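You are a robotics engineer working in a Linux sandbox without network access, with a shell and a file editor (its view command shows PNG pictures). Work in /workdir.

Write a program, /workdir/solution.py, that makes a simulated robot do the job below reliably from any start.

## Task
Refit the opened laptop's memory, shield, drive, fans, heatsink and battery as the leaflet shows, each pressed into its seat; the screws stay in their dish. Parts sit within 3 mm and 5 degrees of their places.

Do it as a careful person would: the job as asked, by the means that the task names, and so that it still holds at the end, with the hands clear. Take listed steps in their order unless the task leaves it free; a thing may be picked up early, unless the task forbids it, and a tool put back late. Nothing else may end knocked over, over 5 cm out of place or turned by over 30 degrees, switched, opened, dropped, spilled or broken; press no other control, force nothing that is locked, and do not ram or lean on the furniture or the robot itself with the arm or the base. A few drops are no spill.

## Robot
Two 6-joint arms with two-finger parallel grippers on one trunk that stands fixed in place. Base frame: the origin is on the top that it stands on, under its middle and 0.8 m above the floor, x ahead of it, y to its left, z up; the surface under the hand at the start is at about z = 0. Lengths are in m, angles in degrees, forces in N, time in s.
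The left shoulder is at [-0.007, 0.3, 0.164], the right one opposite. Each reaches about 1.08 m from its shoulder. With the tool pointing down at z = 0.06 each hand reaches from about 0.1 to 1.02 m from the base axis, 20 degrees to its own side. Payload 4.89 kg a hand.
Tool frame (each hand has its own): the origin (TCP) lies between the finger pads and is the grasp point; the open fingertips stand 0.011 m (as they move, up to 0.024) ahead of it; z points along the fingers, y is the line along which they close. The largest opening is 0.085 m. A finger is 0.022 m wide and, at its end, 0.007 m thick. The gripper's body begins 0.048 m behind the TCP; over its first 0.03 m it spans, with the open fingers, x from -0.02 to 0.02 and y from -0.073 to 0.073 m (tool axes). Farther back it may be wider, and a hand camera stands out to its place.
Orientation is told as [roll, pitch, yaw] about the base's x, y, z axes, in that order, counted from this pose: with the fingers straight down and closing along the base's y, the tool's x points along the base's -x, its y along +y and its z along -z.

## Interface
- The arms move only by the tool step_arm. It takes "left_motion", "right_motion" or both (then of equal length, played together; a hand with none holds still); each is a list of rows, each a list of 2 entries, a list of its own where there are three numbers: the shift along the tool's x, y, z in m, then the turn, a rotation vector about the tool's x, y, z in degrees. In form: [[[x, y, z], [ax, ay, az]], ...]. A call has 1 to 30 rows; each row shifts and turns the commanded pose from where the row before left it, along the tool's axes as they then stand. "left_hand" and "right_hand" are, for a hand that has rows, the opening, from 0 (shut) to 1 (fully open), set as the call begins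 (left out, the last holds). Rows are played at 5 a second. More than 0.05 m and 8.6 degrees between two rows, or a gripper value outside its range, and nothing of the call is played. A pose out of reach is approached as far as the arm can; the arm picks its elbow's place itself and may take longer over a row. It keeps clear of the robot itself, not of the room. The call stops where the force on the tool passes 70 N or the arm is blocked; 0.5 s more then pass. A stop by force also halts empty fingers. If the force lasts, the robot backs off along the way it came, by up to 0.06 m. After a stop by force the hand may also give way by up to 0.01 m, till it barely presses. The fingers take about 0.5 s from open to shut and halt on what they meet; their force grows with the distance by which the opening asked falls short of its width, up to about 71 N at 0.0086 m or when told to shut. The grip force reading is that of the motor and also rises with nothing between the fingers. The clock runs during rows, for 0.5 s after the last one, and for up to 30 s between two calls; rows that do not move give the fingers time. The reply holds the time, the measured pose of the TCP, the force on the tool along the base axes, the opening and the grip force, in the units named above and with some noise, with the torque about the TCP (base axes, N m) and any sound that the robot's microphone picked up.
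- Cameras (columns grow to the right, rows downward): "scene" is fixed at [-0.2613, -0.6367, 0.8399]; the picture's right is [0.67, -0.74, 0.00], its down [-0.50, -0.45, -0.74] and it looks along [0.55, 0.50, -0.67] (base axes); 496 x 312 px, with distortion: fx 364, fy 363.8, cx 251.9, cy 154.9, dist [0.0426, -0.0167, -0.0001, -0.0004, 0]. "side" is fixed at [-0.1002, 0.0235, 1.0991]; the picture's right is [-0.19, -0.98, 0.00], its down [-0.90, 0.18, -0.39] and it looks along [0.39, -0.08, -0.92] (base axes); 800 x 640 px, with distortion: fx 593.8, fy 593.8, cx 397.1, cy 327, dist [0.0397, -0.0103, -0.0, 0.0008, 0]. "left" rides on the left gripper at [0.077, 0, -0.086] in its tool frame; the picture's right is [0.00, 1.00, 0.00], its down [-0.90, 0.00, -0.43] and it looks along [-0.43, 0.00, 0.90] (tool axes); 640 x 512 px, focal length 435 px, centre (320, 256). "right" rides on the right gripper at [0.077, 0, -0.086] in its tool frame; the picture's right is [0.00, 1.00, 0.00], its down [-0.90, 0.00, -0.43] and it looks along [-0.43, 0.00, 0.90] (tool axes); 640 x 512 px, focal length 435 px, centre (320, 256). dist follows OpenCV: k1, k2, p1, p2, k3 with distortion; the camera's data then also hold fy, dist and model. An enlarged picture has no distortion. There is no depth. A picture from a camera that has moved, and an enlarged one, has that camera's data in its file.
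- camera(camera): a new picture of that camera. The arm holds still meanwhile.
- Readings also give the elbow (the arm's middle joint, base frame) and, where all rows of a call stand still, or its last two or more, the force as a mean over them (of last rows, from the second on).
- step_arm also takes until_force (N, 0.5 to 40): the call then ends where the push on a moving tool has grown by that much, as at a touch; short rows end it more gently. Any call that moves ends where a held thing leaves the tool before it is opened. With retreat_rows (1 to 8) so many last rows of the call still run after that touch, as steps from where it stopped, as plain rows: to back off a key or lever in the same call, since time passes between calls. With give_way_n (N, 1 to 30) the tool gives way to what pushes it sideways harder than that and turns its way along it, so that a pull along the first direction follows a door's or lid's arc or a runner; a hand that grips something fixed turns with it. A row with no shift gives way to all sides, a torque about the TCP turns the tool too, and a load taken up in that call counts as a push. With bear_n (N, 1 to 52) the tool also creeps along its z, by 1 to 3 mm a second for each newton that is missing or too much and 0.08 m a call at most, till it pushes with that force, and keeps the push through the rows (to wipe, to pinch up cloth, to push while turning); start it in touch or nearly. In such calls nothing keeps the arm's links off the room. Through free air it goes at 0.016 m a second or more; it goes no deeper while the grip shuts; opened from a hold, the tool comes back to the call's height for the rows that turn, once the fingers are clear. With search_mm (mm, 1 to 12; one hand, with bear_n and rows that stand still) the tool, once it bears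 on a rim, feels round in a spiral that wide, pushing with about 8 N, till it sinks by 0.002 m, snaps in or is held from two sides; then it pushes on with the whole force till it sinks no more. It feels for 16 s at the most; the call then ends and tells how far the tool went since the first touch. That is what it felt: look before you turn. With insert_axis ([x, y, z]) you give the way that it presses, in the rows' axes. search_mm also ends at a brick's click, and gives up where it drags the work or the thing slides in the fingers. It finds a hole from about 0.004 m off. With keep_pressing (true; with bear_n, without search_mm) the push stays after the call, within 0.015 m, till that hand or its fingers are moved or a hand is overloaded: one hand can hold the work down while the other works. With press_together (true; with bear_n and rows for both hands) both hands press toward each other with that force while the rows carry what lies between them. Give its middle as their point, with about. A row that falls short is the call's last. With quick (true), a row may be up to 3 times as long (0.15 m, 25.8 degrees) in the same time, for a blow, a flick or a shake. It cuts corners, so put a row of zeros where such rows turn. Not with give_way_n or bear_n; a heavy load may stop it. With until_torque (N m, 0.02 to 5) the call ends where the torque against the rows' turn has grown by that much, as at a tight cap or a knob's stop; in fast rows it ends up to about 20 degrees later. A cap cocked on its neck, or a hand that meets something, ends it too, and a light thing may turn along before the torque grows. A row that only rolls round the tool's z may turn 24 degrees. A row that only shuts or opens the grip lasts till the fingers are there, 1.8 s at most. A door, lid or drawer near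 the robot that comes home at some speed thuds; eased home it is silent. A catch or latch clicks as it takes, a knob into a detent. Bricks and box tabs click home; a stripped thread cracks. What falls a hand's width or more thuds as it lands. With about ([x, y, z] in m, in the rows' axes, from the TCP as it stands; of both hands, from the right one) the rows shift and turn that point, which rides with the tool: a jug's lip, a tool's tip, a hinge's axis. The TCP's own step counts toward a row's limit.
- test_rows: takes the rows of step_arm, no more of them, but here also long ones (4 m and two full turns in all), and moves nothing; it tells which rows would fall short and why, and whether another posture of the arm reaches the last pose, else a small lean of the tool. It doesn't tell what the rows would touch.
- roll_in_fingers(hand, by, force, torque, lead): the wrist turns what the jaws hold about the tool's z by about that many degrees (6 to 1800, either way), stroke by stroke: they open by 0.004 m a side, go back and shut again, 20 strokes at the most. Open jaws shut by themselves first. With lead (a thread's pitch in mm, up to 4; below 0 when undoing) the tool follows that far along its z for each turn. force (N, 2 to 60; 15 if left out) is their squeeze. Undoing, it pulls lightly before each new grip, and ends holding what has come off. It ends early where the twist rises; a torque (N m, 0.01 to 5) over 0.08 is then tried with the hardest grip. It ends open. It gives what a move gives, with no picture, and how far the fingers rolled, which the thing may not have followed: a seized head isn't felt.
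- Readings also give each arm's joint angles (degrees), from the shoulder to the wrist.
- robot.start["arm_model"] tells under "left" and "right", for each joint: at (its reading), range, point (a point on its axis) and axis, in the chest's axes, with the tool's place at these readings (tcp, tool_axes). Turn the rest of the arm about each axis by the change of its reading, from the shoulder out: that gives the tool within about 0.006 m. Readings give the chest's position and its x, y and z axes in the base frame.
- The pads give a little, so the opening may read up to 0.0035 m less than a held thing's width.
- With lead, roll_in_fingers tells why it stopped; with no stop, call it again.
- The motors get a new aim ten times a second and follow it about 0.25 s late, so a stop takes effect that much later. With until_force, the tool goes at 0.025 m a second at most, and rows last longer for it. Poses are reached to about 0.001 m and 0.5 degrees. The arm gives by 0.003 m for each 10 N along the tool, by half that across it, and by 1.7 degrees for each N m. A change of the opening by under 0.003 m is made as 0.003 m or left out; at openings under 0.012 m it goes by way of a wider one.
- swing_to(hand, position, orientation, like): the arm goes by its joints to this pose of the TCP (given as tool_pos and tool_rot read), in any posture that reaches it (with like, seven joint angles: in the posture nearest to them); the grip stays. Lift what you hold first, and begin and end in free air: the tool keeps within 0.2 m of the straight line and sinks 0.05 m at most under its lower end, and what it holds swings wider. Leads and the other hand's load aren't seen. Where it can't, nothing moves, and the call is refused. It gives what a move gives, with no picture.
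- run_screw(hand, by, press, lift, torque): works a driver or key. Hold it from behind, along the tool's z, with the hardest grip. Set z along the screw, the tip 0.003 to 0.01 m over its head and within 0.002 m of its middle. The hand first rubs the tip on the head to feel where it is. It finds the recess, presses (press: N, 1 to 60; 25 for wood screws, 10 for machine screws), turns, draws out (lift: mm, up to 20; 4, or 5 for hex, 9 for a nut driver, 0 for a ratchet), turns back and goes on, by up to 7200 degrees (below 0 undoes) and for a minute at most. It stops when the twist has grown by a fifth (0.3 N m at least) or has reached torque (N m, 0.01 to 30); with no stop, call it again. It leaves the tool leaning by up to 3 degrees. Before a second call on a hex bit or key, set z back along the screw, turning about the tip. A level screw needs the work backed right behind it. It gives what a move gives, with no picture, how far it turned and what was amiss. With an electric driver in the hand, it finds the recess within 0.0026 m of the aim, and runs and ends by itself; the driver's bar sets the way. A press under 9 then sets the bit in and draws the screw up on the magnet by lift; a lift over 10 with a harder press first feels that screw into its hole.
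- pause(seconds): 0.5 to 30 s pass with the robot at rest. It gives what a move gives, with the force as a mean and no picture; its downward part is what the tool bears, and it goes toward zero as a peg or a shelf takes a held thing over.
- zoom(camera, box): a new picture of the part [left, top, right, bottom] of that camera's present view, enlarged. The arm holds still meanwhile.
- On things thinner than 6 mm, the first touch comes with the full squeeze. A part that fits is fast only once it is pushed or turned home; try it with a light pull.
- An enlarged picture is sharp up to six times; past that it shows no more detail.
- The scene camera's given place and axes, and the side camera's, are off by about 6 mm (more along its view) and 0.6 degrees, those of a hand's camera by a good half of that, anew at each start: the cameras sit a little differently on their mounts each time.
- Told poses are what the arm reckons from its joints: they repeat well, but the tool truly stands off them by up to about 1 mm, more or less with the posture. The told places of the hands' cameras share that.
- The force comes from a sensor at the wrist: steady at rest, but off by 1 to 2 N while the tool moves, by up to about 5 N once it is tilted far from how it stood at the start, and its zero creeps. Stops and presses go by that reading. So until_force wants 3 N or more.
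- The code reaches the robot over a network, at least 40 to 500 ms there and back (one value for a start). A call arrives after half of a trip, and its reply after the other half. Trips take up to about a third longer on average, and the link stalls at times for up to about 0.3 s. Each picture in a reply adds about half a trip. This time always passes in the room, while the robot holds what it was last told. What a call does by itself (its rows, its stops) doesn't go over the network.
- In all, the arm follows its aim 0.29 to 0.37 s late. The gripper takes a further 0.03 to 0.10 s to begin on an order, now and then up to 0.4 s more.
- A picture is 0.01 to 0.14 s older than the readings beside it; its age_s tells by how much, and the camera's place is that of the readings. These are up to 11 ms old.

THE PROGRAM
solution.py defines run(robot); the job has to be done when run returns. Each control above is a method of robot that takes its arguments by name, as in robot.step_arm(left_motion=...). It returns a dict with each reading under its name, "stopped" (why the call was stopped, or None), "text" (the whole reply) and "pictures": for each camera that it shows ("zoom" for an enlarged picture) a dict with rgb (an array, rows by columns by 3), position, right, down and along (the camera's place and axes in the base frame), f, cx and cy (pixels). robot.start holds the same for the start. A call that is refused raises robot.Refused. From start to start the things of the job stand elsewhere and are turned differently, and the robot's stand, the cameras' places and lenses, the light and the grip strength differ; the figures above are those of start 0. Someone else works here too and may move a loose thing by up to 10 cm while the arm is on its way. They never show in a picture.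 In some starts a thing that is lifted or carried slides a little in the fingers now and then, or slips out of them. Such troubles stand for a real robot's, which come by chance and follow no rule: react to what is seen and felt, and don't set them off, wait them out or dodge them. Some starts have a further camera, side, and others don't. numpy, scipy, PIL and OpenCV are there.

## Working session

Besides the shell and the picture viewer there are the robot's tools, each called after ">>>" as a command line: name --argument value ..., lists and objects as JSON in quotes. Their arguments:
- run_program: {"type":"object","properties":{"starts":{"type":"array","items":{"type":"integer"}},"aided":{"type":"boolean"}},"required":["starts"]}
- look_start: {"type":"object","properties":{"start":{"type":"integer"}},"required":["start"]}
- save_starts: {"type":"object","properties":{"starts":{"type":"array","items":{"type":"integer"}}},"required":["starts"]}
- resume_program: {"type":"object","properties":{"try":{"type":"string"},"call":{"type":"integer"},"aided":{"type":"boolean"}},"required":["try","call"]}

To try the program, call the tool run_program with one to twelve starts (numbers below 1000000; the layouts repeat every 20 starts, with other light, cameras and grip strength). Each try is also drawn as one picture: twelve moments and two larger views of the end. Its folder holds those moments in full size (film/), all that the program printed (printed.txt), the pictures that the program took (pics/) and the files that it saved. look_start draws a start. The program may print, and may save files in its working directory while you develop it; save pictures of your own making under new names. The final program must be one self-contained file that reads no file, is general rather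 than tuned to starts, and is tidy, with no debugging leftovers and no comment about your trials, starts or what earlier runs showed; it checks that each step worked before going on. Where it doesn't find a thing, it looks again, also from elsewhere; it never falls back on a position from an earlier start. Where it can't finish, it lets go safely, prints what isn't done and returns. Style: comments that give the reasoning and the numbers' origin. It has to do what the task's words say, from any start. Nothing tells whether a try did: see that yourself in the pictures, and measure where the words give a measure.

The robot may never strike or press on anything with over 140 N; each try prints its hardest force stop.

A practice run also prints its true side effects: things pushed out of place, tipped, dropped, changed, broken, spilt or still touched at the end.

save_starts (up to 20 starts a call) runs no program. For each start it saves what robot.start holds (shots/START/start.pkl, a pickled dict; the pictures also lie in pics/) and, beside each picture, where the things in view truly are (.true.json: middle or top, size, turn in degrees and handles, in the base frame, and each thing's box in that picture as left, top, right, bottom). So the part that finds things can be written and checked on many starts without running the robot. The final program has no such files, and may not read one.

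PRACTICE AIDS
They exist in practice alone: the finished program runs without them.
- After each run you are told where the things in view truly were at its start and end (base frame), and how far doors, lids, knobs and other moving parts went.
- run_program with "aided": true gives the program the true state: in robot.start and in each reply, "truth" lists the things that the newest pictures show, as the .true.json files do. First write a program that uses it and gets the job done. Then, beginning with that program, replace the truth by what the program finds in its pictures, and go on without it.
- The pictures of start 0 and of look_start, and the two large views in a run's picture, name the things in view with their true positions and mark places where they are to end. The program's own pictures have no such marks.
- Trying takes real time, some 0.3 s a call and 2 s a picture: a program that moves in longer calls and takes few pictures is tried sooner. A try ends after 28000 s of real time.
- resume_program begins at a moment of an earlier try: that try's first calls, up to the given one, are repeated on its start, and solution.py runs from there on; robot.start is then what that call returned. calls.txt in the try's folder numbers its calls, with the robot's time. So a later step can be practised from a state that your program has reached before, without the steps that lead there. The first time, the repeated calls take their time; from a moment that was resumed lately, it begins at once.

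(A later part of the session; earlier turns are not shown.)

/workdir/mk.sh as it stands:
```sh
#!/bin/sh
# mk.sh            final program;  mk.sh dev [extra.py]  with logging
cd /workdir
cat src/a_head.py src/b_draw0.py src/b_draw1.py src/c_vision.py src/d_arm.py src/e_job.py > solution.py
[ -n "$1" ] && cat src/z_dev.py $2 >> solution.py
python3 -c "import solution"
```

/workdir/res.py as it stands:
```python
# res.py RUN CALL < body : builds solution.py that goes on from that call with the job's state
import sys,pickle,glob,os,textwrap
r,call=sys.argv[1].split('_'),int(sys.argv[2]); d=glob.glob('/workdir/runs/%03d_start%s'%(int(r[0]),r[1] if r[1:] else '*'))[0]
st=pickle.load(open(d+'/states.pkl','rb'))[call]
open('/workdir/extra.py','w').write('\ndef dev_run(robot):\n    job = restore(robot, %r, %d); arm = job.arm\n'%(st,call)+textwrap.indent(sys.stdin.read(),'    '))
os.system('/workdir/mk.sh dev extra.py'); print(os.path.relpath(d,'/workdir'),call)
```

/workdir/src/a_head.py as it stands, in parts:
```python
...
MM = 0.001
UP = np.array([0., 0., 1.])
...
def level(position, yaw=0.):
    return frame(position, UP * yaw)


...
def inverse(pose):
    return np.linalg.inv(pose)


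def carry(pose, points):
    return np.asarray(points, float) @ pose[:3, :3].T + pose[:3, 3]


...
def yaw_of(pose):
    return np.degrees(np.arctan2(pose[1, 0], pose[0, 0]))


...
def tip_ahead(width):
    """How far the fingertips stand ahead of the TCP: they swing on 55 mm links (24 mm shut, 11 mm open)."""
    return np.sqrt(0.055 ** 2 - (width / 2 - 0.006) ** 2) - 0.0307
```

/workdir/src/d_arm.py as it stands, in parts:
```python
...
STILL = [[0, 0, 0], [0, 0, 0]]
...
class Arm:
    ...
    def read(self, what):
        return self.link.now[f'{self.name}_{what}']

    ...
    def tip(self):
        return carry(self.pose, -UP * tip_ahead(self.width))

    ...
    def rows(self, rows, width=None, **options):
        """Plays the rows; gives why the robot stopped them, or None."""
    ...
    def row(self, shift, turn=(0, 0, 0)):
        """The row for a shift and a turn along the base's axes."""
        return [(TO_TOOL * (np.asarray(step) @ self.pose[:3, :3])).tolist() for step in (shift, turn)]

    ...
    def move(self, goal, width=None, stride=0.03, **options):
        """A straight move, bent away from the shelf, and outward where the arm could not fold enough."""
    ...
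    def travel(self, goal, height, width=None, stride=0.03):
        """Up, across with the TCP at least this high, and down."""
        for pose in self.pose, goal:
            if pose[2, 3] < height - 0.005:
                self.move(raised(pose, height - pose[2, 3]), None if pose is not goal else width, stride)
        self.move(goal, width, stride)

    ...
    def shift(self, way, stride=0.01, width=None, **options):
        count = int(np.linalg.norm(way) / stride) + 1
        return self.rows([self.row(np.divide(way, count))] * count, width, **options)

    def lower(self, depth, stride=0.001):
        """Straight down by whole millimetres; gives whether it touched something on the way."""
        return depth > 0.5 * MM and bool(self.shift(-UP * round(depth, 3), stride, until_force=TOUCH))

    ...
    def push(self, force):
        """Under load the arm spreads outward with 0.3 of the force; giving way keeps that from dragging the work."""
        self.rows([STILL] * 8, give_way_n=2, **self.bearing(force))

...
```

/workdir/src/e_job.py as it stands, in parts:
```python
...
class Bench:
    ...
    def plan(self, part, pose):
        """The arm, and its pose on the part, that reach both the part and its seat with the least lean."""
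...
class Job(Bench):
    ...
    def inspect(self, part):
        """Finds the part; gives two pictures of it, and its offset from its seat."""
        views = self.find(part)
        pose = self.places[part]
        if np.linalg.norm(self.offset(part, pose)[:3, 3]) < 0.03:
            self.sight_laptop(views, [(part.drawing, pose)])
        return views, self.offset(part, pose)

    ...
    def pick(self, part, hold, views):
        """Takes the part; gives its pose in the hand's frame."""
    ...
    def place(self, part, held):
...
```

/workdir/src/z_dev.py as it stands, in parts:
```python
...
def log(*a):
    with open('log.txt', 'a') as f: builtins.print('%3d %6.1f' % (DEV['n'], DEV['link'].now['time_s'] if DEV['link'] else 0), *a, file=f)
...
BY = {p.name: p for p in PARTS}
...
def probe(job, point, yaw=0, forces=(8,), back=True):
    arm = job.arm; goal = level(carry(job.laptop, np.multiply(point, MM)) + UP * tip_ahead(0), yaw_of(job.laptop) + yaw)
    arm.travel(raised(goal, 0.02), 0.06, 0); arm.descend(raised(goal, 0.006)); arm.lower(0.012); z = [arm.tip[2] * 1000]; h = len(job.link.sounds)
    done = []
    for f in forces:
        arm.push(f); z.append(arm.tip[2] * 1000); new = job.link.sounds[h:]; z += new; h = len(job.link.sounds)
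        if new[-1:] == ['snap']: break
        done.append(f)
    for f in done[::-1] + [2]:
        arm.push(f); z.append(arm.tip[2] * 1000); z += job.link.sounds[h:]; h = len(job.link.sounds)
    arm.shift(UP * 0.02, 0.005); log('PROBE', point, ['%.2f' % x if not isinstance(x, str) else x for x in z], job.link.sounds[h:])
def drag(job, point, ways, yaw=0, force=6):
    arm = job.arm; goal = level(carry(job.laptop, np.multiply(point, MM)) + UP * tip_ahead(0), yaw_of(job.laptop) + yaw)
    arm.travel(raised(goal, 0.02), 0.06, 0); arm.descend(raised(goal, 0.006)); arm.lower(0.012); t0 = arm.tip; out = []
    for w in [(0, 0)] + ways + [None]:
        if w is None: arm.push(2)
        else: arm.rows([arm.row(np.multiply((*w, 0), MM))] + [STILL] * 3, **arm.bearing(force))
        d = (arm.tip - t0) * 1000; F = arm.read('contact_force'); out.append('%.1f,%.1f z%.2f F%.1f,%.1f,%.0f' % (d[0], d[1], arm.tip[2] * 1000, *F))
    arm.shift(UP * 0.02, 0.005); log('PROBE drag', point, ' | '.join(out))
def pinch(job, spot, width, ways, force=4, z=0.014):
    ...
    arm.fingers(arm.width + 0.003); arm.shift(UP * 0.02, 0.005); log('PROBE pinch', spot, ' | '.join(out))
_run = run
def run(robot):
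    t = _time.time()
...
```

```bash
cd /workdir && python3 res.py 42_12 374 <<'EOF'
part = BY['heatsink']
job.inspect(part)
L=(-20,161,14); R=(-20,-160,14)
for ways in ([(-1,0)]*4, [(0,1)]*2, [(-1,0)]*2, [(0,1)]*2):
    pinch(job,(-45.3,122),10,ways,force=3); job.inspect(part)
    probe(job,L,0,(8,)); probe(job,R,0,(8,))
    job.inspect(part)
for pt in [(-25,10,14),(-30,33,14)]:
    if job.link.sounds[-1:] != ['snap']: probe(job,pt,90,(10,22,36,52))
job.inspect(part)
EOF
```

```text
runs/042_start12 374
```

>>> resume_program --try "runs/042_start12" --call 374

```text
start 12: the program ran to its end; ended at 1109 s after 195 calls; force stops 0; side effects: none; picture: runs/045_start12/film.png
truly, at the start (base frame, m): memory module middle [0.281, 0.48, 0.016], turned -89.0 degrees; memory shield middle [0.216, 0.479, 0.013], turned -89.0 degrees; teal ssd middle [0.251, 0.385, 0.016], turned 1.0 degrees; brown cooling fan middle [0.233, 0.677, 0.018], turned -89.0 degrees; black cooling fan middle [0.239, 0.586, 0.018], turned -89.0 degrees; heatsink middle [0.387, 0.543, 0.016], turned -89.0 degrees; laptop battery middle [0.524, -0.08, 0.005], turned -90.0 degrees; keyboard connector latch middle [0.365, 0.036, 0.012], turned to -0.0 degrees (shut 0.0, open 90.0); touchpad connector latch middle [0.364, 0.074, 0.012], turned to -0.0 degrees (shut 0.0, open 90.0); keyboard ribbon cable middle [0.388, 0.036, 0.009], turned to -0.0 degrees (shut 0.0, open 50.0); touchpad ribbon cable middle [0.388, 0.073, 0.009], turned to -0.0 degrees (shut 0.0, open 50.0); backlight ribbon cable middle [0.376, 0.011, 0.01], turned to -0.0 degrees (shut 0.0, open 50.0); sensor ribbon cable middle [0.377, 0.0, 0.01], turned to -0.0 degrees (shut 0.0, open 50.0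); opened laptop middle [0.348, 0.05, 0.012], turned -90.0 degrees; usb board connector latch middle [0.364, -0.029, 0.012], turned to -0.0 degrees (shut 0.0, open 90.0); laptop lid middle [0.349, 0.05, 0.003], turned to -0.0 degrees (shut 0.0, open 135.0)
truly, at the end (base frame, m): memory shield middle [0.274, 0.081, 0.012], turned -90.0 degrees; teal ssd middle [0.239, 0.046, 0.012], turned -90.0 degrees; brown cooling fan middle [0.233, 0.677, 0.018], turned -89.0 degrees; black cooling fan middle [0.239, 0.586, 0.018], turned -89.0 degrees; heatsink middle [0.311, 0.05, 0.013], turned -89.0 degrees; laptop battery middle [0.524, -0.08, 0.005], turned -90.0 degrees; touchpad connector latch middle [0.364, 0.073, 0.012], turned to -0.0 degrees (shut 0.0, open 90.0); keyboard connector latch middle [0.364, 0.036, 0.012], turned to -0.0 degrees (shut 0.0, open 90.0); touchpad ribbon cable middle [0.387, 0.073, 0.009], turned to -0.0 degrees (shut 0.0, open 50.0); opened laptop middle [0.348, 0.05, 0.012], turned -90.0 degrees; audio board connector latch middle [0.363, 0.131, 0.012], turned to -0.0 degrees (shut 0.0, open 90.0); keyboard ribbon cable middle [0.388, 0.036, 0.009], turned to -0.0 degrees (shut 0.0, open 50.0); laptop lid middle [0.349, 0.05, 0.003], turned to -0.0 degrees (shut 0.0, open 135.0); backlight connector latch middle [0.365, 0.01, 0.012], turned to -0.0 degrees (shut 0.0, open 90.0); audio board ribbon cable middle [0.374, 0.133, 0.01], turned to -0.0 degrees (shut 0.0, open 50.0); backlight ribbon cable middle [0.376, 0.01, 0.01], turned to 0.0 degrees (shut 0.0, open 50.0)
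truly, parts that move: keyboard connector latch turns from 0 (shut) to 90 (open) degrees: -0 at the start, -0 to -0 on the way, -0 at the end; touchpad connector latch turns from 0 (shut) to 90 (open) degrees: -0 at the start, -0 to -0 on the way, -0 at the end; keyboard ribbon cable turns from 0 (shut) to 50 (open) degrees: -0 at the start, -0 to -0 on the way, -0 at the end; touchpad ribbon cable turns from 0 (shut) to 50 (open) degrees: -0 at the start, -0 to -0 on the way, -0 at the end; backlight ribbon cable turns from 0 (shut) to 50 (open) degrees: -0 at the start, -0 to -0 on the way, 0 at the end; sensor ribbon cable turns from 0 (shut) to 50 (open) degrees: -0 at the start, -0 to -0 on the way, -0 at the end; usb board connector latch turns from 0 (shut) to 90 (open) degrees: -0 at the start, -0 to -0 on the way, -0 at the end; laptop lid turns from 0 (shut) to 135 (open) degrees: -0 at the start, -0 to -0 on the way, -0 at the end
real 519 s; 0 troubles;  3 seated
```

```bash
cd /workdir && grep "PROBE\|INSPECT\|heard\|!!!!\|offset\|Error" runs/045_start12/log.txt | sed 's/stopped in row.*changed by*//; s/  */ /g' | cut -c1-390
```

```text
378 726.0 INSPECT heatsink left (0.46 -0.01 0.45 | 0.55 -0.27 -0.58)
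391 750.4 PROBE pinch (-45.3, 122) w 9.6 g 17 off [-0.33 0.3 -0.19] | 0.0,0.0 z13.71 F-2.6,0.6,4 | -0.1,-0.0 z13.71 F1.0,-0.3,3 | -0.5,-0.1 z13.81 F2.1,-1.0,3 | -1.0,-0.1 z13.81 F2.7,-0.9,3 | -2.3,-0.3 z13.81 F4.0,-1.7,2 | -2.2,-0.5 z13.81 F-1.9,0.0,4
396 760.8 INSPECT heatsink left (-0.00 0.01 0.33 | 0.52 -0.06 0.19)
406 780.9 PROBE (-20, 161, 14) ['16.83', '15.43', '15.43', '16.33'] []
414 798.7 PROBE (-20, -160, 14) ['15.73', '15.33', '15.33', '15.93'] []
419 805.5 INSPECT heatsink left (0.11 0.89 0.37 | 0.46 0.13 0.31)
429 825.4 PROBE pinch (-45.3, 122) w 9.6 g 42 off [-0.05 0.62 -0.39] | 0.0,-0.0 z13.61 F-1.5,-0.6,1 | 0.2,0.3 z13.71 F-1.4,-4.2,1 | 0.4,0.4 z13.71 F-2.4,-4.2,4 | 0.0,0.1 z13.61 F-1.1,-1.3,1
434 835.4 INSPECT heatsink left (-0.03 1.02 0.47 | 0.40 0.14 0.25)
445 856.7 PROBE (-20, 161, 14) ['16.53', '15.63', '15.53', '16.53'] []
456 878.2 PROBE (-20, -160, 14) ['15.73', '14.83', '14.83', '15.73'] []
461 885.2 INSPECT heatsink left (0.07 1.04 0.40 | 0.40 0.19 0.46)
471 905.6 PROBE pinch (-45.3, 122) w 9.6 g 18 off [-0.22 0.16 -0.19] | 0.0,0.0 z13.81 F0.5,-0.4,1 | -0.3,-0.1 z13.71 F2.1,-1.5,4 | -0.5,-0.3 z14.01 F2.3,-1.0,4 | -0.7,-0.4 z14.01 F0.2,-0.3,1
476 915.9 INSPECT heatsink left (-0.22 0.92 0.21 | 0.48 0.17 0.81)
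486 936.5 PROBE (-20, 161, 14) ['16.63', '15.53', '15.63', '16.33'] []
493 953.2 PROBE (-20, -160, 14) ['15.63', '14.23', '14.33', '15.53'] []
498 960.3 INSPECT heatsink left (0.21 0.32 0.23 | 0.50 0.16 0.88)
510 982.3 PROBE pinch (-45.3, 122) w 6.7 g 0 off [-0.02 -0.53 2.21] | -0.2,-0.0 z16.46 F-0.4,0.2,1 | 0.3,0.8 z16.46 F-0.9,-1.0,3 | 0.3,1.5 z16.36 F-0.5,0.0,2 | 0.3,1.5 z16.46 F-0.1,0.1,2
515 992.5 INSPECT heatsink left (0.36 0.32 0.17 | 0.55 0.19 0.71)
523 1010.4 PROBE (-20, 161, 14) ['16.63', '15.43', '15.53', '16.23'] []
531 1028.1 PROBE (-20, -160, 14) ['15.83', '14.83', '14.83', '15.53'] []
536 1035.4 INSPECT heatsink left (0.03 0.29 0.29 | 0.54 0.05 0.75)
551 1069.7 PROBE (-25, 10, 14) ['16.23', '16.03', '15.23', '15.03', '14.83', '14.83', '15.13', '15.23', '15.83', '15.93'] []
564 1098.3 PROBE (-30, 33, 14) ['16.43', '16.23', '15.73', '15.63', '15.33', '15.33', '15.63', '15.73', '16.13', '16.23'] []
569 1108.4 INSPECT heatsink left (-0.17 0.98 0.32 | 0.41 0.24 0.75)
```

```bash
cd /workdir && python3 - <<'EOF'
p='src/z_dev.py'; s=open(p).read()
s=s.replace("""        arm.push(f); z.append(arm.tip[2] * 1000); new =""","""        arm.push(f) if f <= 52 else arm.rows([arm.row(-UP * MM)] * 4 + [STILL] * 4); z.append(arm.tip[2] * 1000); z.append('F%.0f' % arm.read('contact_force')[2]); new =""")
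s=s.replace("for f in done[::-1] + [2]:","for f in [x for x in done[::-1] if x < 50] + [2]:")
open(p,'w').write(s)
EOF
python3 res.py 42_12 374 <<'EOF'
part = BY['heatsink']
job.inspect(part)
pinch(job,(-45.3,122),10,[(-1,0)]*4,force=3); job.inspect(part)
for pt in [(-27,0,14),(-56,-45,14),(-30,33,14),(-40,-25,14),(-75,-60,14),(-45,75,14)]:
    if job.link.sounds[-1:] != ['snap']:
        probe(job,pt,90,(7,14,30,52,65)); job.inspect(part)
for pt,yaw in [((-20,161,14),0),((-20,-160,14),0),((-25,0,14),90)]: probe(job,pt,yaw,(5,))
job.inspect(part)
EOF
```

```text
runs/042_start12 374
```

>>> resume_program --try "runs/042_start12" --call 374

```text
start 12: the program ran to its end; ended at 1077 s after 163 calls; force stops 0; side effects: none; picture: runs/046_start12/film.png
truly, at the start (base frame, m): memory module middle [0.281, 0.48, 0.016], turned -89.0 degrees; memory shield middle [0.216, 0.479, 0.013], turned -89.0 degrees; teal ssd middle [0.251, 0.385, 0.016], turned 1.0 degrees; brown cooling fan middle [0.233, 0.677, 0.018], turned -89.0 degrees; black cooling fan middle [0.239, 0.586, 0.018], turned -89.0 degrees; heatsink middle [0.387, 0.543, 0.016], turned -89.0 degrees; laptop battery middle [0.524, -0.08, 0.005], turned -90.0 degrees; keyboard connector latch middle [0.365, 0.036, 0.012], turned to -0.0 degrees (shut 0.0, open 90.0); touchpad connector latch middle [0.364, 0.074, 0.012], turned to -0.0 degrees (shut 0.0, open 90.0); keyboard ribbon cable middle [0.388, 0.036, 0.009], turned to -0.0 degrees (shut 0.0, open 50.0); touchpad ribbon cable middle [0.388, 0.073, 0.009], turned to -0.0 degrees (shut 0.0, open 50.0); backlight ribbon cable middle [0.376, 0.011, 0.01], turned to -0.0 degrees (shut 0.0, open 50.0); sensor ribbon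 cable middle [0.377, 0.0, 0.01], turned to -0.0 degrees (shut 0.0, open 50.0); opened laptop middle [0.348, 0.05, 0.012], turned -90.0 degrees; usb board connector latch middle [0.364, -0.029, 0.012], turned to -0.0 degrees (shut 0.0, open 90.0); laptop lid middle [0.349, 0.05, 0.003], turned to -0.0 degrees (shut 0.0, open 135.0)
truly, at the end (base frame, m): memory shield middle [0.274, 0.081, 0.012], turned -90.0 degrees; teal ssd middle [0.238, 0.046, 0.012], turned -90.0 degrees; brown cooling fan middle [0.233, 0.677, 0.018], turned -89.0 degrees; black cooling fan middle [0.239, 0.586, 0.018], turned -89.0 degrees; heatsink middle [0.311, 0.049, 0.013], turned -90.0 degrees; laptop battery middle [0.524, -0.08, 0.005], turned -90.0 degrees; touchpad connector latch middle [0.363, 0.074, 0.012], turned to -0.0 degrees (shut 0.0, open 90.0); keyboard connector latch middle [0.364, 0.036, 0.012], turned to -0.0 degrees (shut 0.0, open 90.0); touchpad ribbon cable middle [0.387, 0.073, 0.009], turned to -0.0 degrees (shut 0.0, open 50.0); opened laptop middle [0.347, 0.05, 0.012], turned -90.0 degrees; keyboard ribbon cable middle [0.387, 0.036, 0.009], turned to -0.0 degrees (shut 0.0, open 50.0); audio board connector latch middle [0.363, 0.131, 0.012], turned to -0.0 degrees (shut 0.0, open 90.0); laptop lid middle [0.348, 0.05, 0.003], turned to -0.0 degrees (shut 0.0, open 135.0); backlight connector latch middle [0.364, 0.011, 0.012], turned to -0.0 degrees (shut 0.0, open 90.0); audio board ribbon cable middle [0.374, 0.133, 0.01], turned to -0.0 degrees (shut 0.0, open 50.0); backlight ribbon cable middle [0.376, 0.011, 0.01], turned to 0.0 degrees (shut 0.0, open 50.0)
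truly, parts that move: keyboard connector latch turns from 0 (shut) to 90 (open) degrees: -0 at the start, -0 to -0 on the way, -0 at the end; touchpad connector latch turns from 0 (shut) to 90 (open) degrees: -0 at the start, -0 to -0 on the way, -0 at the end; keyboard ribbon cable turns from 0 (shut) to 50 (open) degrees: -0 at the start, -0 to -0 on the way, -0 at the end; touchpad ribbon cable turns from 0 (shut) to 50 (open) degrees: -0 at the start, -0 to -0 on the way, -0 at the end; backlight ribbon cable turns from 0 (shut) to 50 (open) degrees: -0 at the start, -0 to -0 on the way, 0 at the end; sensor ribbon cable turns from 0 (shut) to 50 (open) degrees: -0 at the start, -0 to -0 on the way, -0 at the end; usb board connector latch turns from 0 (shut) to 90 (open) degrees: -0 at the start, -0 to -0 on the way, -0 at the end; laptop lid turns from 0 (shut) to 135 (open) degrees: -0 at the start, -0 to -0 on the way, -0 at the end
real 429 s; 0 troubles; spspsp 3 seated
```

```bash
cd /workdir && grep "PROBE\|INSPECT\|heard\|!!!!\|offset\|Error" runs/046_start12/log.txt | sed "s/stopped in row.*changed by*//; s/  */ /g; s/', '/ /g" | cut -c1-290
```

```text
378 726.0 INSPECT heatsink left (0.43 -0.02 0.45 | 0.56 -0.28 -0.56)
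391 750.9 PROBE pinch (-45.3, 122) w 9.6 g 18 off [-0.35 0.13 -0.29] | 0.0,-0.0 z13.71 F-2.4,0.9,4 | -0.2,0.1 z13.71 F0.9,-0.3,3 | -0.7,0.1 z13.81 F2.7,-1.2,3 | -1.2,0.1 z13.71 F3.3,-0.9,3 | -2.4,-0.0 z13.51 F4.3,-1.3,3 | -2.3,-0.1 z13.61 F-1.8,0.7,2
396 761.2 INSPECT heatsink left (-0.08 -0.00 0.40 | 0.56 -0.14 -0.15)
412 796.8 PROBE (-27, 0, 14) ['16.63 16.33 F6 15.73 F14 15.53 F30 15.33 F52 15.33 F60 15.53 15.73 16.13 16.43'] []
417 806.9 INSPECT heatsink left (-0.04 -0.10 0.49 | 0.48 -0.17 -0.15)
425 826.2 left {'give_way_n': 2, 'bear_n': 52} tip [294.78 5.46 14.73] [-0.9, 0.8, 89.8] F [-2.2, 0.4, 49.9] w 0.0 51.7 ['heard: snap']
429 836.0 left {'give_way_n': 2, 'bear_n': 2} tip [294.23 6.06 16.13] [-0.3, 0.1, 89.8] F [-1.7, 1.0, 3.6] w 0.0 51.9 ['heard: pop']
430 837.8 PROBE (-56, -45, 14) ['16.23 15.93 F8 15.23 F13 15.13 F30 14.73 F50 snap 14.83 14.93 14.93 16.13 pop'] []
435 847.9 INSPECT heatsink left (0.04 -0.10 0.35 | 0.49 -0.12 -0.18)
442 866.1 left {'give_way_n': 2, 'bear_n': 52} tip [319.45 84.24 15.33] [-0.6, -0.1, 90.2] F [-1.4, 0.0, 52.4] w 0.0 51.9 ['heard: snap']
446 875.8 left {'give_way_n': 2, 'bear_n': 2} tip [318.37 84.47 16.63] [0.3, -0.4, 90.2] F [-0.6, -0.4, 1.2] w 0.0 52.0 ['heard: pop']
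447 877.6 PROBE (-30, 33, 14) ['16.33 16.23 F7 16.03 F14 15.73 F29 15.33 F52 snap 15.53 15.63 15.73 16.63 pop'] []
452 887.6 INSPECT heatsink left (-0.07 -0.09 0.43 | 0.47 -0.16 -0.17)
469 924.6 PROBE (-40, -25, 14) ['16.03 15.83 F6 15.13 F13 14.84 F27 14.39 F52 14.30 F63 14.44 14.66 15.24 15.54'] []
474 934.6 INSPECT heatsink left (-0.05 -0.13 0.44 | 0.53 -0.19 -0.22)
487 966.6 PROBE (-75, -60, 14) ['15.93 15.73 F6 15.23 F13 14.23 F31 14.13 F53 14.13 F62 14.23 15.13 15.73 15.83'] []
492 976.8 INSPECT heatsink left (-0.01 -0.10 0.33 | 0.52 -0.12 -0.19)
499 993.5 left {'give_way_n': 2, 'bear_n': 30} tip [304.52 126.02 15.13] [-0.3, 0.9, 89.9] F [-2.8, 1.3, 31.1] w 0.0 51.5 ['heard: snap']
502 1000.7 left {'give_way_n': 2, 'bear_n': 2} tip [303.08 126.51 16.53] [-0.2, 0.7, 89.9] F [-1.1, -0.2, 1.0] w 0.0 49.6 ['heard: pop']
503 1002.5 PROBE (-45, 75, 14) ['16.53 16.43 F6 16.23 F12 15.13 F31 snap 15.23 15.43 16.53 pop'] []
508 1012.6 INSPECT heatsink left (-0.03 -0.10 0.63 | 0.45 -0.15 -0.15)
516 1030.2 PROBE (-20, 161, 14) ['16.73 16.63 F4 16.63 16.63'] []
524 1048.2 PROBE (-20, -160, 14) ['15.63 15.23 F6 15.13 15.83'] []
532 1066.2 PROBE (-25, 0, 14) ['16.33 16.13 F6 16.23 16.23'] []
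537 1076.5 INSPECT heatsink left (0.06 -0.07 0.42 | 0.54 -0.10 -0.24)
```

```bash
cd /workdir && python3 res.py 42_12 374 <<'EOF'
part = BY['heatsink']
off = job.inspect(part)[1]
done = lambda: job.link.sounds[-1:] == ['snap']
for want in (0.12, 0.55):
    while yaw_of(off) < want and not done():
        pinch(job,(-45.6,122),10,[(-1,0)]*(4 if want-yaw_of(off)>0.4 else 3),force=2); off = job.inspect(part)[1]
    for pt in [(-45,75,14),(-56,-45,14),(-30,33,14)]:
        if not done():
            probe(job,pt,90,(14,30,52)); off = job.inspect(part)[1]
for pt,yaw in [((-20,161,14),0),((-20,-160,14),0),((-25,0,14),90)]: probe(job,pt,yaw,(5,))
job.inspect(part)
EOF
```

```text
runs/042_start12 374
```

>>> resume_program --try "runs/042_start12" --call 374

```text
start 12: the program ran to its end; ended at 1109 s after 183 calls; force stops 0; side effects: none; picture: runs/047_start12/film.png
truly, at the start (base frame, m): memory module middle [0.281, 0.48, 0.016], turned -89.0 degrees; memory shield middle [0.216, 0.479, 0.013], turned -89.0 degrees; teal ssd middle [0.251, 0.385, 0.016], turned 1.0 degrees; brown cooling fan middle [0.233, 0.677, 0.018], turned -89.0 degrees; black cooling fan middle [0.239, 0.586, 0.018], turned -89.0 degrees; heatsink middle [0.387, 0.543, 0.016], turned -89.0 degrees; laptop battery middle [0.524, -0.08, 0.005], turned -90.0 degrees; keyboard connector latch middle [0.365, 0.036, 0.012], turned to -0.0 degrees (shut 0.0, open 90.0); touchpad connector latch middle [0.364, 0.074, 0.012], turned to -0.0 degrees (shut 0.0, open 90.0); keyboard ribbon cable middle [0.388, 0.036, 0.009], turned to -0.0 degrees (shut 0.0, open 50.0); touchpad ribbon cable middle [0.388, 0.073, 0.009], turned to -0.0 degrees (shut 0.0, open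 50.0); backlight ribbon cable middle [0.376, 0.011, 0.01], turned to -0.0 degrees (shut 0.0, open 50.0); sensor ribbon cable middle [0.377, 0.0, 0.01], turned to -0.0 degrees (shut 0.0, open 50.0); opened laptop middle [0.348, 0.05, 0.012], turned -90.0 degrees; usb board connector latch middle [0.364, -0.029, 0.012], turned to -0.0 degrees (shut 0.0, open 90.0); laptop lid middle [0.349, 0.05, 0.003], turned to -0.0 degrees (shut 0.0, open 135.0)
truly, at the end (base frame, m): memory shield middle [0.273, 0.081, 0.012], turned -90.0 degrees; teal ssd middle [0.238, 0.046, 0.012], turned -90.0 degrees; brown cooling fan middle [0.233, 0.677, 0.018], turned -89.0 degrees; black cooling fan middle [0.239, 0.586, 0.018], turned -89.0 degrees; heatsink middle [0.311, 0.05, 0.013], turned -89.0 degrees; laptop battery middle [0.524, -0.08, 0.005], turned -90.0 degrees; touchpad connector latch middle [0.363, 0.074, 0.012], turned to -0.0 degrees (shut 0.0, open 90.0); keyboard connector latch middle [0.364, 0.036, 0.012], turned to -0.0 degrees (shut 0.0, open 90.0); opened laptop middle [0.347, 0.05, 0.012], turned -90.0 degrees; touchpad ribbon cable middle [0.386, 0.074, 0.009], turned to -0.0 degrees (shut 0.0, open 50.0); keyboard ribbon cable middle [0.387, 0.036, 0.009], turned to 0.0 degrees (shut 0.0, open 50.0); audio board connector latch middle [0.362, 0.132, 0.012], turned to -0.0 degrees (shut 0.0, open 90.0); laptop lid middle [0.348, 0.05, 0.003], turned to -0.0 degrees (shut 0.0, open 135.0); backlight connector latch middle [0.364, 0.011, 0.012], turned to -0.0 degrees (shut 0.0, open 90.0); audio board ribbon cable middle [0.373, 0.133, 0.01], turned to -0.0 degrees (shut 0.0, open 50.0); backlight ribbon cable middle [0.375, 0.011, 0.01], turned to -0.0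 degrees (shut 0.0, open 50.0)
truly, parts that move: keyboard connector latch turns from 0 (shut) to 90 (open) degrees: -0 at the start, -0 to -0 on the way, -0 at the end; touchpad connector latch turns from 0 (shut) to 90 (open) degrees: -0 at the start, -0 to -0 on the way, -0 at the end; keyboard ribbon cable turns from 0 (shut) to 50 (open) degrees: -0 at the start, -0 to -0 on the way, 0 at the end; touchpad ribbon cable turns from 0 (shut) to 50 (open) degrees: -0 at the start, -0 to -0 on the way, -0 at the end; backlight ribbon cable turns from 0 (shut) to 50 (open) degrees: -0 at the start, -0 to -0 on the way, -0 at the end; sensor ribbon cable turns from 0 (shut) to 50 (open) degrees: -0 at the start, -0 to -0 on the way, -0 at the end; usb board connector latch turns from 0 (shut) to 90 (open) degrees: -0 at the start, -0 to -0 on the way, -0 at the end; laptop lid turns from 0 (shut) to 135 (open) degrees: -0 at the start, -0 to -0 on the way, -0 at the end
real 406 s; 0 troubles;  3 seated
```

```bash
cd /workdir && grep "PROBE\|INSPECT\|!!!!\|offset\|Error" runs/047_start12/log.txt | sed "s/stopped in row.*changed by*//; s/  */ /g; s/', '/ /g" | cut -c1-250
```

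```text
378 726.0 INSPECT heatsink left (0.46 -0.01 0.40 | 0.56 -0.20 -0.59)
391 750.3 PROBE pinch (-45.6, 122) w 9.6 g 39 off [-0.11 0. -0.49] | 0.0,0.0 z13.51 F-2.5,0.4,3 | -0.3,-0.0 z13.51 F1.2,-0.7,3 | -0.7,0.2 z13.61 F3.3,-1.7,2 | -2.0,0.3 z13.51 F1.9,-1.0,4 | -2.4,0.4 z13.61 F4.6,-2.1,2 | -2.4,0.1 z13.41 F-1.3,0.0,1
396 760.5 INSPECT heatsink left (-0.06 0.08 0.48 | 0.61 -0.12 -0.03)
407 781.9 PROBE pinch (-45.6, 122) w 9.6 g 19 off [0.3 0.43 0.31] | 0.1,-0.0 z14.31 F-1.0,-0.1,1 | -0.1,-0.0 z14.31 F1.9,-0.6,3 | -0.9,-0.0 z14.61 F1.8,-0.9,3 | -1.6,0.1 z14.61 F1.8,-1.2,3 | -1.6,-0.0 z14.71 F-0.9,-0.2,2
412 791.9 INSPECT heatsink left (-0.07 0.28 0.71 | 0.62 -0.21 0.56)
423 817.6 PROBE (-45, 75, 14) ['16.93 16.23 F14 15.83 F28 15.74 F51 15.84 16.24 16.44'] []
428 827.6 INSPECT heatsink left (-0.17 0.84 0.17 | 0.49 0.10 0.60)
438 852.2 PROBE (-56, -45, 14) ['16.03 15.23 F16 15.13 F30 15.03 F50 15.13 15.23 16.23'] []
443 862.4 INSPECT heatsink left (-0.13 0.88 0.12 | 0.51 0.08 0.56)
454 888.4 PROBE (-30, 33, 14) ['16.33 16.03 F14 15.43 F30 15.13 F52 15.43 15.83 16.33'] []
459 898.2 INSPECT heatsink left (-0.22 0.78 0.13 | 0.49 0.16 0.49)
474 924.6 PROBE pinch (-45.6, 122) w 9.6 g 16 off [-0.21 -0.33 0.21] | 0.0,0.0 z14.21 F-1.6,0.2,4 | -0.4,0.0 z14.21 F1.7,-1.0,1 | -1.5,-0.4 z13.91 F2.4,-0.8,1 | -2.0,-0.6 z14.01 F3.3,-0.9,1 | -1.8,-0.5 z14.01 F-0.6,0.3,1
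479 934.9 INSPECT heatsink left (-0.33 0.64 0.32 | 0.44 0.10 1.26)
489 959.5 PROBE (-45, 75, 14) ['16.23 16.03 F14 15.83 F30 15.55 F51 15.65 16.05 16.34'] []
494 969.6 INSPECT heatsink left (-0.32 0.61 0.32 | 0.50 0.06 1.28)
506 996.6 PROBE (-56, -45, 14) ['16.03 15.33 F13 15.03 F31 14.94 F51 15.03 15.23 16.13'] []
511 1006.6 INSPECT heatsink left (-0.07 0.71 0.25 | 0.51 0.14 1.12)
521 1031.1 PROBE (-30, 33, 14) ['16.23 15.93 F14 15.53 F29 15.23 F50 15.53 15.83 16.33'] []
526 1041.1 INSPECT heatsink left (-0.28 0.66 0.35 | 0.47 0.19 1.07)
535 1060.2 PROBE (-20, 161, 14) ['16.53 15.93 F6 16.33 16.33'] []
544 1079.5 PROBE (-20, -160, 14) ['15.73 15.43 F5 15.43 15.63'] []
552 1098.2 PROBE (-25, 0, 14) ['16.23 16.13 F4 16.13 16.23'] []
557 1108.2 INSPECT heatsink left (0.03 0.38 0.21 | 0.52 0.15 0.99)
```

```bash
cd /workdir && python3 - <<'EOF'
p='src/z_dev.py'; s=open(p).read()
s=s.replace("_run = run\n",'''def height(job, pts, yaw=0):
    arm = job.arm; out = []
    for i, point in enumerate(pts):
        goal = level(carry(job.laptop, np.multiply((*point, 19), MM)) + UP * tip_ahead(0), yaw_of(job.laptop) + yaw)
        arm.travel(goal, 0.06, 0) if i == 0 else arm.move(goal, stride=0.015)
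        arm.lower(0.014); t = carry(inverse(job.laptop), arm.tip) * 1000; out.append('%.0f,%.0f: %.1f' % (t[0], t[1], arm.tip[2] * 1000)); arm.shift(UP * (0.02 - arm.tip[2]))
    log('PROBE h', yaw, ' | '.join(out))
_run = run
''')
open(p,'w').write(s)
EOF
python3 res.py 35_12 188 <<'EOF'
part = BY['heatsink']; seat0 = part.seat.copy()
for x in (-55,-25,5,25): height(job,[(x,y) for y in (135,145,153,160,166)])
for x in (-55,-25,5,25): height(job,[(x,-y) for y in (135,145,153,160,166)])
height(job,[(-30,33),(-25,0),(-25,-20),(-56,-46),(-5,40),(-20,-40),(-45,78),(-60,88),(-82,120),(-72,130),(-20,118)],90)
height(job,[(-96,-90),(-88,-90),(-80,-90),(-72,-90),(-64,-92),(-96,-120),(-82,-120),(-72,-120),(-20,-115)],90)
job.places[part] = job.laptop @ part.seat @ level(np.multiply((74.6,493.6,4), MM), 1)
for dx, dy in ((0,-1),(-1.3,-0.2)):
    part.seat = seat0 @ level((dx*MM, dy*MM, 0), 0.2); log('PROBE at', dx, dy)
    views, off = job.inspect(part); hold = job.plan(part, job.places[part])[1]
    job.place(part, job.pick(part, hold, views))
    part.seat = seat0; job.inspect(part)
    probe(job,(-20,161,14),0,(8,)); probe(job,(-20,-160,14),0,(8,))
    probe(job,(-45,75,14),90,(14,30,52)); job.inspect(part)
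    if job.link.sounds[-1:] == ['snap']: break
EOF
```

```text
runs/035_start12 188
```

>>> resume_program --try "runs/035_start12" --call 188

```text
start 12: the program ran to its end; ended at 1027 s after 350 calls; force stops 1, the hardest at 70 N; side effects: none; picture: runs/048_start12/film.png
truly, at the start (base frame, m): memory module middle [0.281, 0.48, 0.016], turned -89.0 degrees; memory shield middle [0.216, 0.479, 0.013], turned -89.0 degrees; teal ssd middle [0.251, 0.385, 0.016], turned 1.0 degrees; brown cooling fan middle [0.233, 0.677, 0.018], turned -89.0 degrees; black cooling fan middle [0.239, 0.586, 0.018], turned -89.0 degrees; heatsink middle [0.387, 0.543, 0.016], turned -89.0 degrees; laptop battery middle [0.524, -0.08, 0.005], turned -90.0 degrees; keyboard connector latch middle [0.365, 0.036, 0.012], turned to -0.0 degrees (shut 0.0, open 90.0); touchpad connector latch middle [0.364, 0.074, 0.012], turned to -0.0 degrees (shut 0.0, open 90.0); keyboard ribbon cable middle [0.388, 0.036, 0.009], turned to -0.0 degrees (shut 0.0, open 50.0); touchpad ribbon cable middle [0.388, 0.073, 0.009], turned to -0.0 degrees (shut 0.0, open 50.0); backlight ribbon cable middle [0.376, 0.011, 0.01], turned to -0.0 degrees (shut 0.0, open 50.0); sensor ribbon cable middle [0.377, 0.0, 0.01], turned to -0.0 degrees (shut 0.0, open 50.0); opened laptop middle [0.348, 0.05, 0.012], turned -90.0 degrees; usb board connector latch middle [0.364, -0.029, 0.012], turned to -0.0 degrees (shut 0.0, open 90.0); laptop lid middle [0.349, 0.05, 0.003], turned to -0.0 degrees (shut 0.0, open 135.0)
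truly, at the end (base frame, m): memory shield middle [0.275, 0.079, 0.012], turned -90.0 degrees; teal ssd middle [0.239, 0.044, 0.012], turned -90.0 degrees; brown cooling fan middle [0.233, 0.677, 0.018], turned -89.0 degrees; black cooling fan middle [0.239, 0.586, 0.018], turned -89.0 degrees; heatsink middle [0.312, 0.048, 0.014], turned -91.0 degrees; laptop battery middle [0.524, -0.08, 0.005], turned -90.0 degrees; touchpad connector latch middle [0.365, 0.072, 0.012], turned to -0.0 degrees (shut 0.0, open 90.0); keyboard connector latch middle [0.365, 0.035, 0.012], turned to -0.0 degrees (shut 0.0, open 90.0); touchpad ribbon cable middle [0.388, 0.072, 0.009], turned to -0.0 degrees (shut 0.0, open 50.0); opened laptop middle [0.348, 0.048, 0.012], turned -90.0 degrees; keyboard ribbon cable middle [0.388, 0.034, 0.009], turned to -0.0 degrees (shut 0.0, open 50.0); audio board connector latch middle [0.364, 0.13, 0.012], turned to -0.0 degrees (shut 0.0, open 90.0); laptop lid middle [0.35, 0.048, 0.003], turned to -0.0 degrees (shut 0.0, open 135.0); backlight connector latch middle [0.366, 0.009, 0.012], turned to -0.0 degrees (shut 0.0, open 90.0); audio board ribbon cable middle [0.375, 0.131, 0.01], turned to -0.0 degrees (shut 0.0, open 50.0); backlight ribbon cable middle [0.377, 0.009, 0.01], turned to -0.0 degrees (shut 0.0, open 50.0)
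truly, parts that move: keyboard connector latch turns from 0 (shut) to 90 (open) degrees: -0 at the start, -0 to -0 on the way, -0 at the end; touchpad connector latch turns from 0 (shut) to 90 (open) degrees: -0 at the start, -0 to -0 on the way, -0 at the end; keyboard ribbon cable turns from 0 (shut) to 50 (open) degrees: -0 at the start, -0 to -0 on the way, -0 at the end; touchpad ribbon cable turns from 0 (shut) to 50 (open) degrees: -0 at the start, -0 to -0 on the way, -0 at the end; backlight ribbon cable turns from 0 (shut) to 50 (open) degrees: -0 at the start, -0 to -0 on the way, -0 at the end; sensor ribbon cable turns from 0 (shut) to 50 (open) degrees: -0 at the start, -0 to -0 on the way, -0 at the end; usb board connector latch turns from 0 (shut) to 90 (open) degrees: -0 at the start, -0 to -0 on the way, -0 at the end; laptop lid turns from 0 (shut) to 135 (open) degrees: -0 at the start, -0 to -0 on the way, -0 at the end
real 697 s; 0 troubles;  3 seated
```

```bash
cd /workdir && grep "PROBE\|INSPECT\|!!!!\|offset\|Error" runs/048_start12/log.txt | sed "s/stopped in row.*changed by*//; s/  */ /g; s/', '/ /g" | cut -c1-250
```

```text
204 388.5 PROBE h 0 -55,134: 7.9 | -55,145: 7.7 | -56,153: 7.9 | -55,160: 7.7 | -55,165: 9.2
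221 421.7 PROBE h 0 -25,135: 7.4 | -25,144: 7.6 | -24,153: 7.8 | -25,160: 7.7 | -25,166: 10.2
238 452.6 PROBE h 0 5,135: 12.0 | 5,145: 11.9 | 5,153: 10.2 | 6,160: 7.8 | 6,165: 8.4
255 480.8 PROBE h 0 25,136: 12.1 | 25,145: 12.0 | 25,152: 10.3 | 25,159: 11.2 | 25,165: 14.2
272 516.2 PROBE h 0 -55,-136: 7.7 | -55,-145: 7.6 | -55,-153: 7.7 | -55,-160: 7.8 | -55,-166: 7.8
289 550.1 PROBE h 0 -25,-135: 7.7 | -25,-145: 7.5 | -25,-154: 7.8 | -25,-159: 7.8 | -25,-166: 7.5
306 581.4 PROBE h 0 5,-135: 12.1 | 6,-145: 12.2 | 5,-153: 7.7 | 5,-160: 7.7 | 5,-166: 7.6
323 610.7 PROBE h 0 25,-135: 11.9 | 25,-145: 12.1 | 25,-152: 7.6 | 25,-160: 9.9 | 24,-166: 14.0
358 683.6 PROBE h 90 -30,32: 11.3 | -25,0: 9.9 | -25,-20: 9.9 | -56,-46: 11.2 | -5,40: 10.0 | -19,-40: 9.8 | -45,78: 9.9 | -60,88: 10.0 | -82,119: 9.9 | -72,130: 12.0 | -20,118: 7.8
387 738.7 PROBE h 90 -97,-90: 12.5 | -87,-90: 9.9 | -80,-90: 9.9 | -72,-90: 9.9 | -64,-92: 11.9 | -96,-120: 11.6 | -82,-120: 9.8 | -72,-120: 10.0 | -19,-116: 7.8
387 738.7 PROBE at 0 -1
392 748.8 INSPECT heatsink left (76.91 494.56 2.94 | -0.84 0.18 0.80)
406 777.4 offset heatsink (0.10 -0.34 36.00 | -0.10 -0.27 0.29) held (85.45 -45.97 -21.17 | -1.21 0.33 -90.54)
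412 786.1 offset heatsink (-0.23 -0.65 10.55 | -0.39 -0.08 -0.25) held (85.53 -45.79 -21.25 | -1.42 0.42 -90.56)
414 789.2 offset heatsink (0.01 -1.12 4.97 | -0.95 0.26 -0.33) held (85.53 -45.85 -21.00 | -1.52 1.21 -90.64)
421 797.9 offset heatsink (-0.14 1.22 3.03 | -0.62 0.51 -0.10) held (85.63 -45.69 -20.91 | -1.69 1.65 -90.64)
425 803.0 offset heatsink (0.01 0.29 4.15 | -0.18 0.05 -0.25) held (85.54 -46.09 -20.96 | -1.80 1.65 -90.76)
434 820.6 INSPECT heatsink left (0.55 0.68 1.18 | 0.59 0.20 -1.85)
444 840.4 PROBE (-20, 161, 14) ['17.73 17.53 F7 17.43 17.53'] []
452 858.0 PROBE (-20, -160, 14) ['16.53 16.03 F8 15.83 16.33'] []
462 881.8 PROBE (-45, 75, 14) ['17.73 16.63 F14 16.23 F30 16.14 F51 16.13 16.53 17.03'] []
467 891.9 INSPECT heatsink left (0.26 0.63 1.37 | 0.28 -0.82 -1.82)
467 891.9 PROBE at -1.3 -0.2
471 899.8 INSPECT heatsink left (1.59 0.80 1.11 | 0.36 -0.50 -2.03)
484 921.6 offset heatsink (-0.08 0.11 37.64 | -0.09 0.22 -0.30) held (85.70 -46.30 -19.86 | -0.29 -0.16 -90.70)
490 930.6 offset heatsink (-0.16 -0.00 10.62 | -0.08 0.08 0.24) held (85.49 -45.78 -19.74 | -0.14 0.13 -90.63)
496 938.2 offset heatsink (0.50 -0.26 4.55 | 0.26 0.21 -0.18) held (85.37 -45.73 -19.62 | 0.09 0.45 -90.54)
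505 955.0 INSPECT heatsink left (0.13 0.29 0.90 | 0.27 -0.47 -1.40)
512 971.4 PROBE (-20, 161, 14) ['16.53 16.43 F7 16.43 16.73'] []
522 991.3 PROBE (-20, -160, 14) ['16.23 15.83 F7 15.63 16.23'] []
533 1016.9 PROBE (-45, 75, 14) ['16.43 16.13 F15 15.63 F29 15.34 F52 15.45 16.44 16.94'] []
538 1026.8 INSPECT heatsink left (0.07 0.24 0.71 | 0.35 -0.31 -1.39)
```

```bash
cd /workdir && grep -n "70\|stopped\b.*force" runs/048_start12/calls.txt | grep -i "force stop\|passed\|70 N" | head -3; grep "F \[[^]]*[4-7][0-9]\.[0-9]\]\|stopped" runs/048_start12/log.txt | grep -v "bear_n\|until_force" | cut -c1-220 | head; python3 res.py 42_12 374 <<'EOF'
part = BY['heatsink']
off = job.inspect(part)[1]
done = lambda: job.link.sounds[-1:] == ['snap']
for i in range(6):
    y = yaw_of(off)
    if -0.05 < y < 0.22: break
    s = -1 if y < 0 else 1
    pinch(job,(-45.6,122),10,[(s,0)]*(4 if abs(y)>0.4 else 2 if s<0 else 1),force=2); off = job.inspect(part)[1]
drag(job,(-20,161,14),[(0,1),(0,1)],force=8); off = job.inspect(part)[1]
for pt,yaw,F in [((-20,161,14),0,(8,20,40)),((-27,5,14),90,(14,30,52,65)),((-56,-45,14),90,(14,30,52,65)),((-30,45,14),90,(14,30,52,65)),((-82,-100,14),90,(8,20,40)),((-82,122,14),90,(8,20,40)),((-20,-160,14),0,(8,20,40))]:
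    if not done():
        probe(job,pt,yaw,F); off = job.inspect(part)[1]
EOF
```

```text
runs/042_start12 374
```

>>> resume_program --try "runs/042_start12" --call 374

```text
start 12: the program ran to its end; ended at 854 s after 68 calls; force stops 0; side effects: none; picture: runs/049_start12/film.png
truly, at the start (base frame, m): memory module middle [0.281, 0.48, 0.016], turned -89.0 degrees; memory shield middle [0.216, 0.479, 0.013], turned -89.0 degrees; teal ssd middle [0.251, 0.385, 0.016], turned 1.0 degrees; brown cooling fan middle [0.233, 0.677, 0.018], turned -89.0 degrees; black cooling fan middle [0.239, 0.586, 0.018], turned -89.0 degrees; heatsink middle [0.387, 0.543, 0.016], turned -89.0 degrees; laptop battery middle [0.524, -0.08, 0.005], turned -90.0 degrees; keyboard connector latch middle [0.365, 0.036, 0.012], turned to -0.0 degrees (shut 0.0, open 90.0); touchpad connector latch middle [0.364, 0.074, 0.012], turned to -0.0 degrees (shut 0.0, open 90.0); keyboard ribbon cable middle [0.388, 0.036, 0.009], turned to -0.0 degrees (shut 0.0, open 50.0); touchpad ribbon cable middle [0.388, 0.073, 0.009], turned to -0.0 degrees (shut 0.0, open 50.0); backlight ribbon cable middle [0.376, 0.011, 0.01], turned to -0.0 degrees (shut 0.0, open 50.0); sensor ribbon cable middle [0.377, 0.0, 0.01], turned to -0.0 degrees (shut 0.0, open 50.0); opened laptop middle [0.348, 0.05, 0.012], turned -90.0 degrees; usb board connector latch middle [0.364, -0.029, 0.012], turned to -0.0 degrees (shut 0.0, open 90.0); laptop lid middle [0.349, 0.05, 0.003], turned to -0.0 degrees (shut 0.0, open 135.0)
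truly, at the end (base frame, m): memory shield middle [0.274, 0.081, 0.012], turned -90.0 degrees; teal ssd middle [0.239, 0.046, 0.012], turned -90.0 degrees; brown cooling fan middle [0.233, 0.677, 0.018], turned -89.0 degrees; black cooling fan middle [0.239, 0.586, 0.018], turned -89.0 degrees; heatsink middle [0.312, 0.05, 0.012], turned -90.0 degrees; laptop battery middle [0.524, -0.08, 0.005], turned -90.0 degrees; touchpad connector latch middle [0.364, 0.073, 0.012], turned to -0.0 degrees (shut 0.0, open 90.0); keyboard connector latch middle [0.364, 0.036, 0.012], turned to -0.0 degrees (shut 0.0, open 90.0); touchpad ribbon cable middle [0.387, 0.073, 0.009], turned to -0.0 degrees (shut 0.0, open 50.0); opened laptop middle [0.348, 0.05, 0.012], turned -90.0 degrees; keyboard ribbon cable middle [0.388, 0.036, 0.009], turned to -0.0 degrees (shut 0.0, open 50.0); audio board connector latch middle [0.363, 0.131, 0.012], turned to -0.0 degrees (shut 0.0, open 90.0); laptop lid middle [0.349, 0.05, 0.003], turned to -0.0 degrees (shut 0.0, open 135.0); backlight connector latch middle [0.365, 0.01, 0.012], turned to -0.0 degrees (shut 0.0, open 90.0); audio board ribbon cable middle [0.374, 0.133, 0.01], turned to -0.0 degrees (shut 0.0, open 50.0); backlight ribbon cable middle [0.376, 0.01, 0.01], turned to 0.0 degrees (shut 0.0, open 50.0)
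truly, parts that move: keyboard connector latch turns from 0 (shut) to 90 (open) degrees: -0 at the start, -0 to -0 on the way, -0 at the end; touchpad connector latch turns from 0 (shut) to 90 (open) degrees: -0 at the start, -0 to -0 on the way, -0 at the end; keyboard ribbon cable turns from 0 (shut) to 50 (open) degrees: -0 at the start, -0 to -0 on the way, -0 at the end; touchpad ribbon cable turns from 0 (shut) to 50 (open) degrees: -0 at the start, -0 to -0 on the way, -0 at the end; backlight ribbon cable turns from 0 (shut) to 50 (open) degrees: -0 at the start, -0 to -0 on the way, 0 at the end; sensor ribbon cable turns from 0 (shut) to 50 (open) degrees: -0 at the start, -0 to -0 on the way, -0 at the end; usb board connector latch turns from 0 (shut) to 90 (open) degrees: -0 at the start, -0 to -0 on the way, -0 at the end; laptop lid turns from 0 (shut) to 135 (open) degrees: -0 at the start, -0 to -0 on the way, -0 at the end
real 202 s; 0 troubles; s 3 seated
```

```bash
cd /workdir && grep "PROBE\|INSPECT\|!!!!\|offset\|Error" runs/049_start12/log.txt | sed "s/stopped in row.*changed by*//; s/  */ /g; s/', '/ /g" | cut -c1-200
```

```text
378 726.0 INSPECT heatsink left (0.43 -0.02 0.45 | 0.56 -0.28 -0.56)
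391 750.5 PROBE pinch (-45.6, 122) w 9.6 g 17 off [-0.45 -0.18 -0.39] | -0.0,-0.0 z13.51 F-2.6,0.6,4 | -0.1,-0.0 z13.61 F1.1,-0.3,3 | -0.7,-0.0 z13.71 F1.1,-0.6,3 | -1.6,-0.0 z13.61 F3.5,-2.6,0 | -1.7
396 760.8 INSPECT heatsink left (-0.09 0.17 0.59 | 0.61 -0.22 0.19)
406 779.6 PROBE drag (-20, 161, 14) 0.3,-0.1 z16.63 F-2.0,-0.5,7 | 0.4,-0.1 z16.63 F-1.3,-3.5,8 | 0.0,0.4 z16.73 F-2.2,-5.8,9 | -0.7,0.1 z16.73 F-0.1,-0.7,1
411 786.9 INSPECT heatsink left (-0.09 -0.07 0.47 | 0.40 -0.14 0.10)
423 814.3 PROBE (-20, 161, 14) ['16.93 16.73 F7 15.63 F20 15.43 F42 15.43 15.63 14.43 15.83'] []
428 822.0 INSPECT heatsink left (0.29 0.67 0.09 | 0.34 0.00 0.14)
437 843.0 PROBE (-27, 5, 14) ['15.63 15.23 F14 14.33 F29 snap 14.53 14.33'] []
442 853.3 INSPECT heatsink left (0.17 0.63 -1.25 | 0.35 -0.09 0.17)
```

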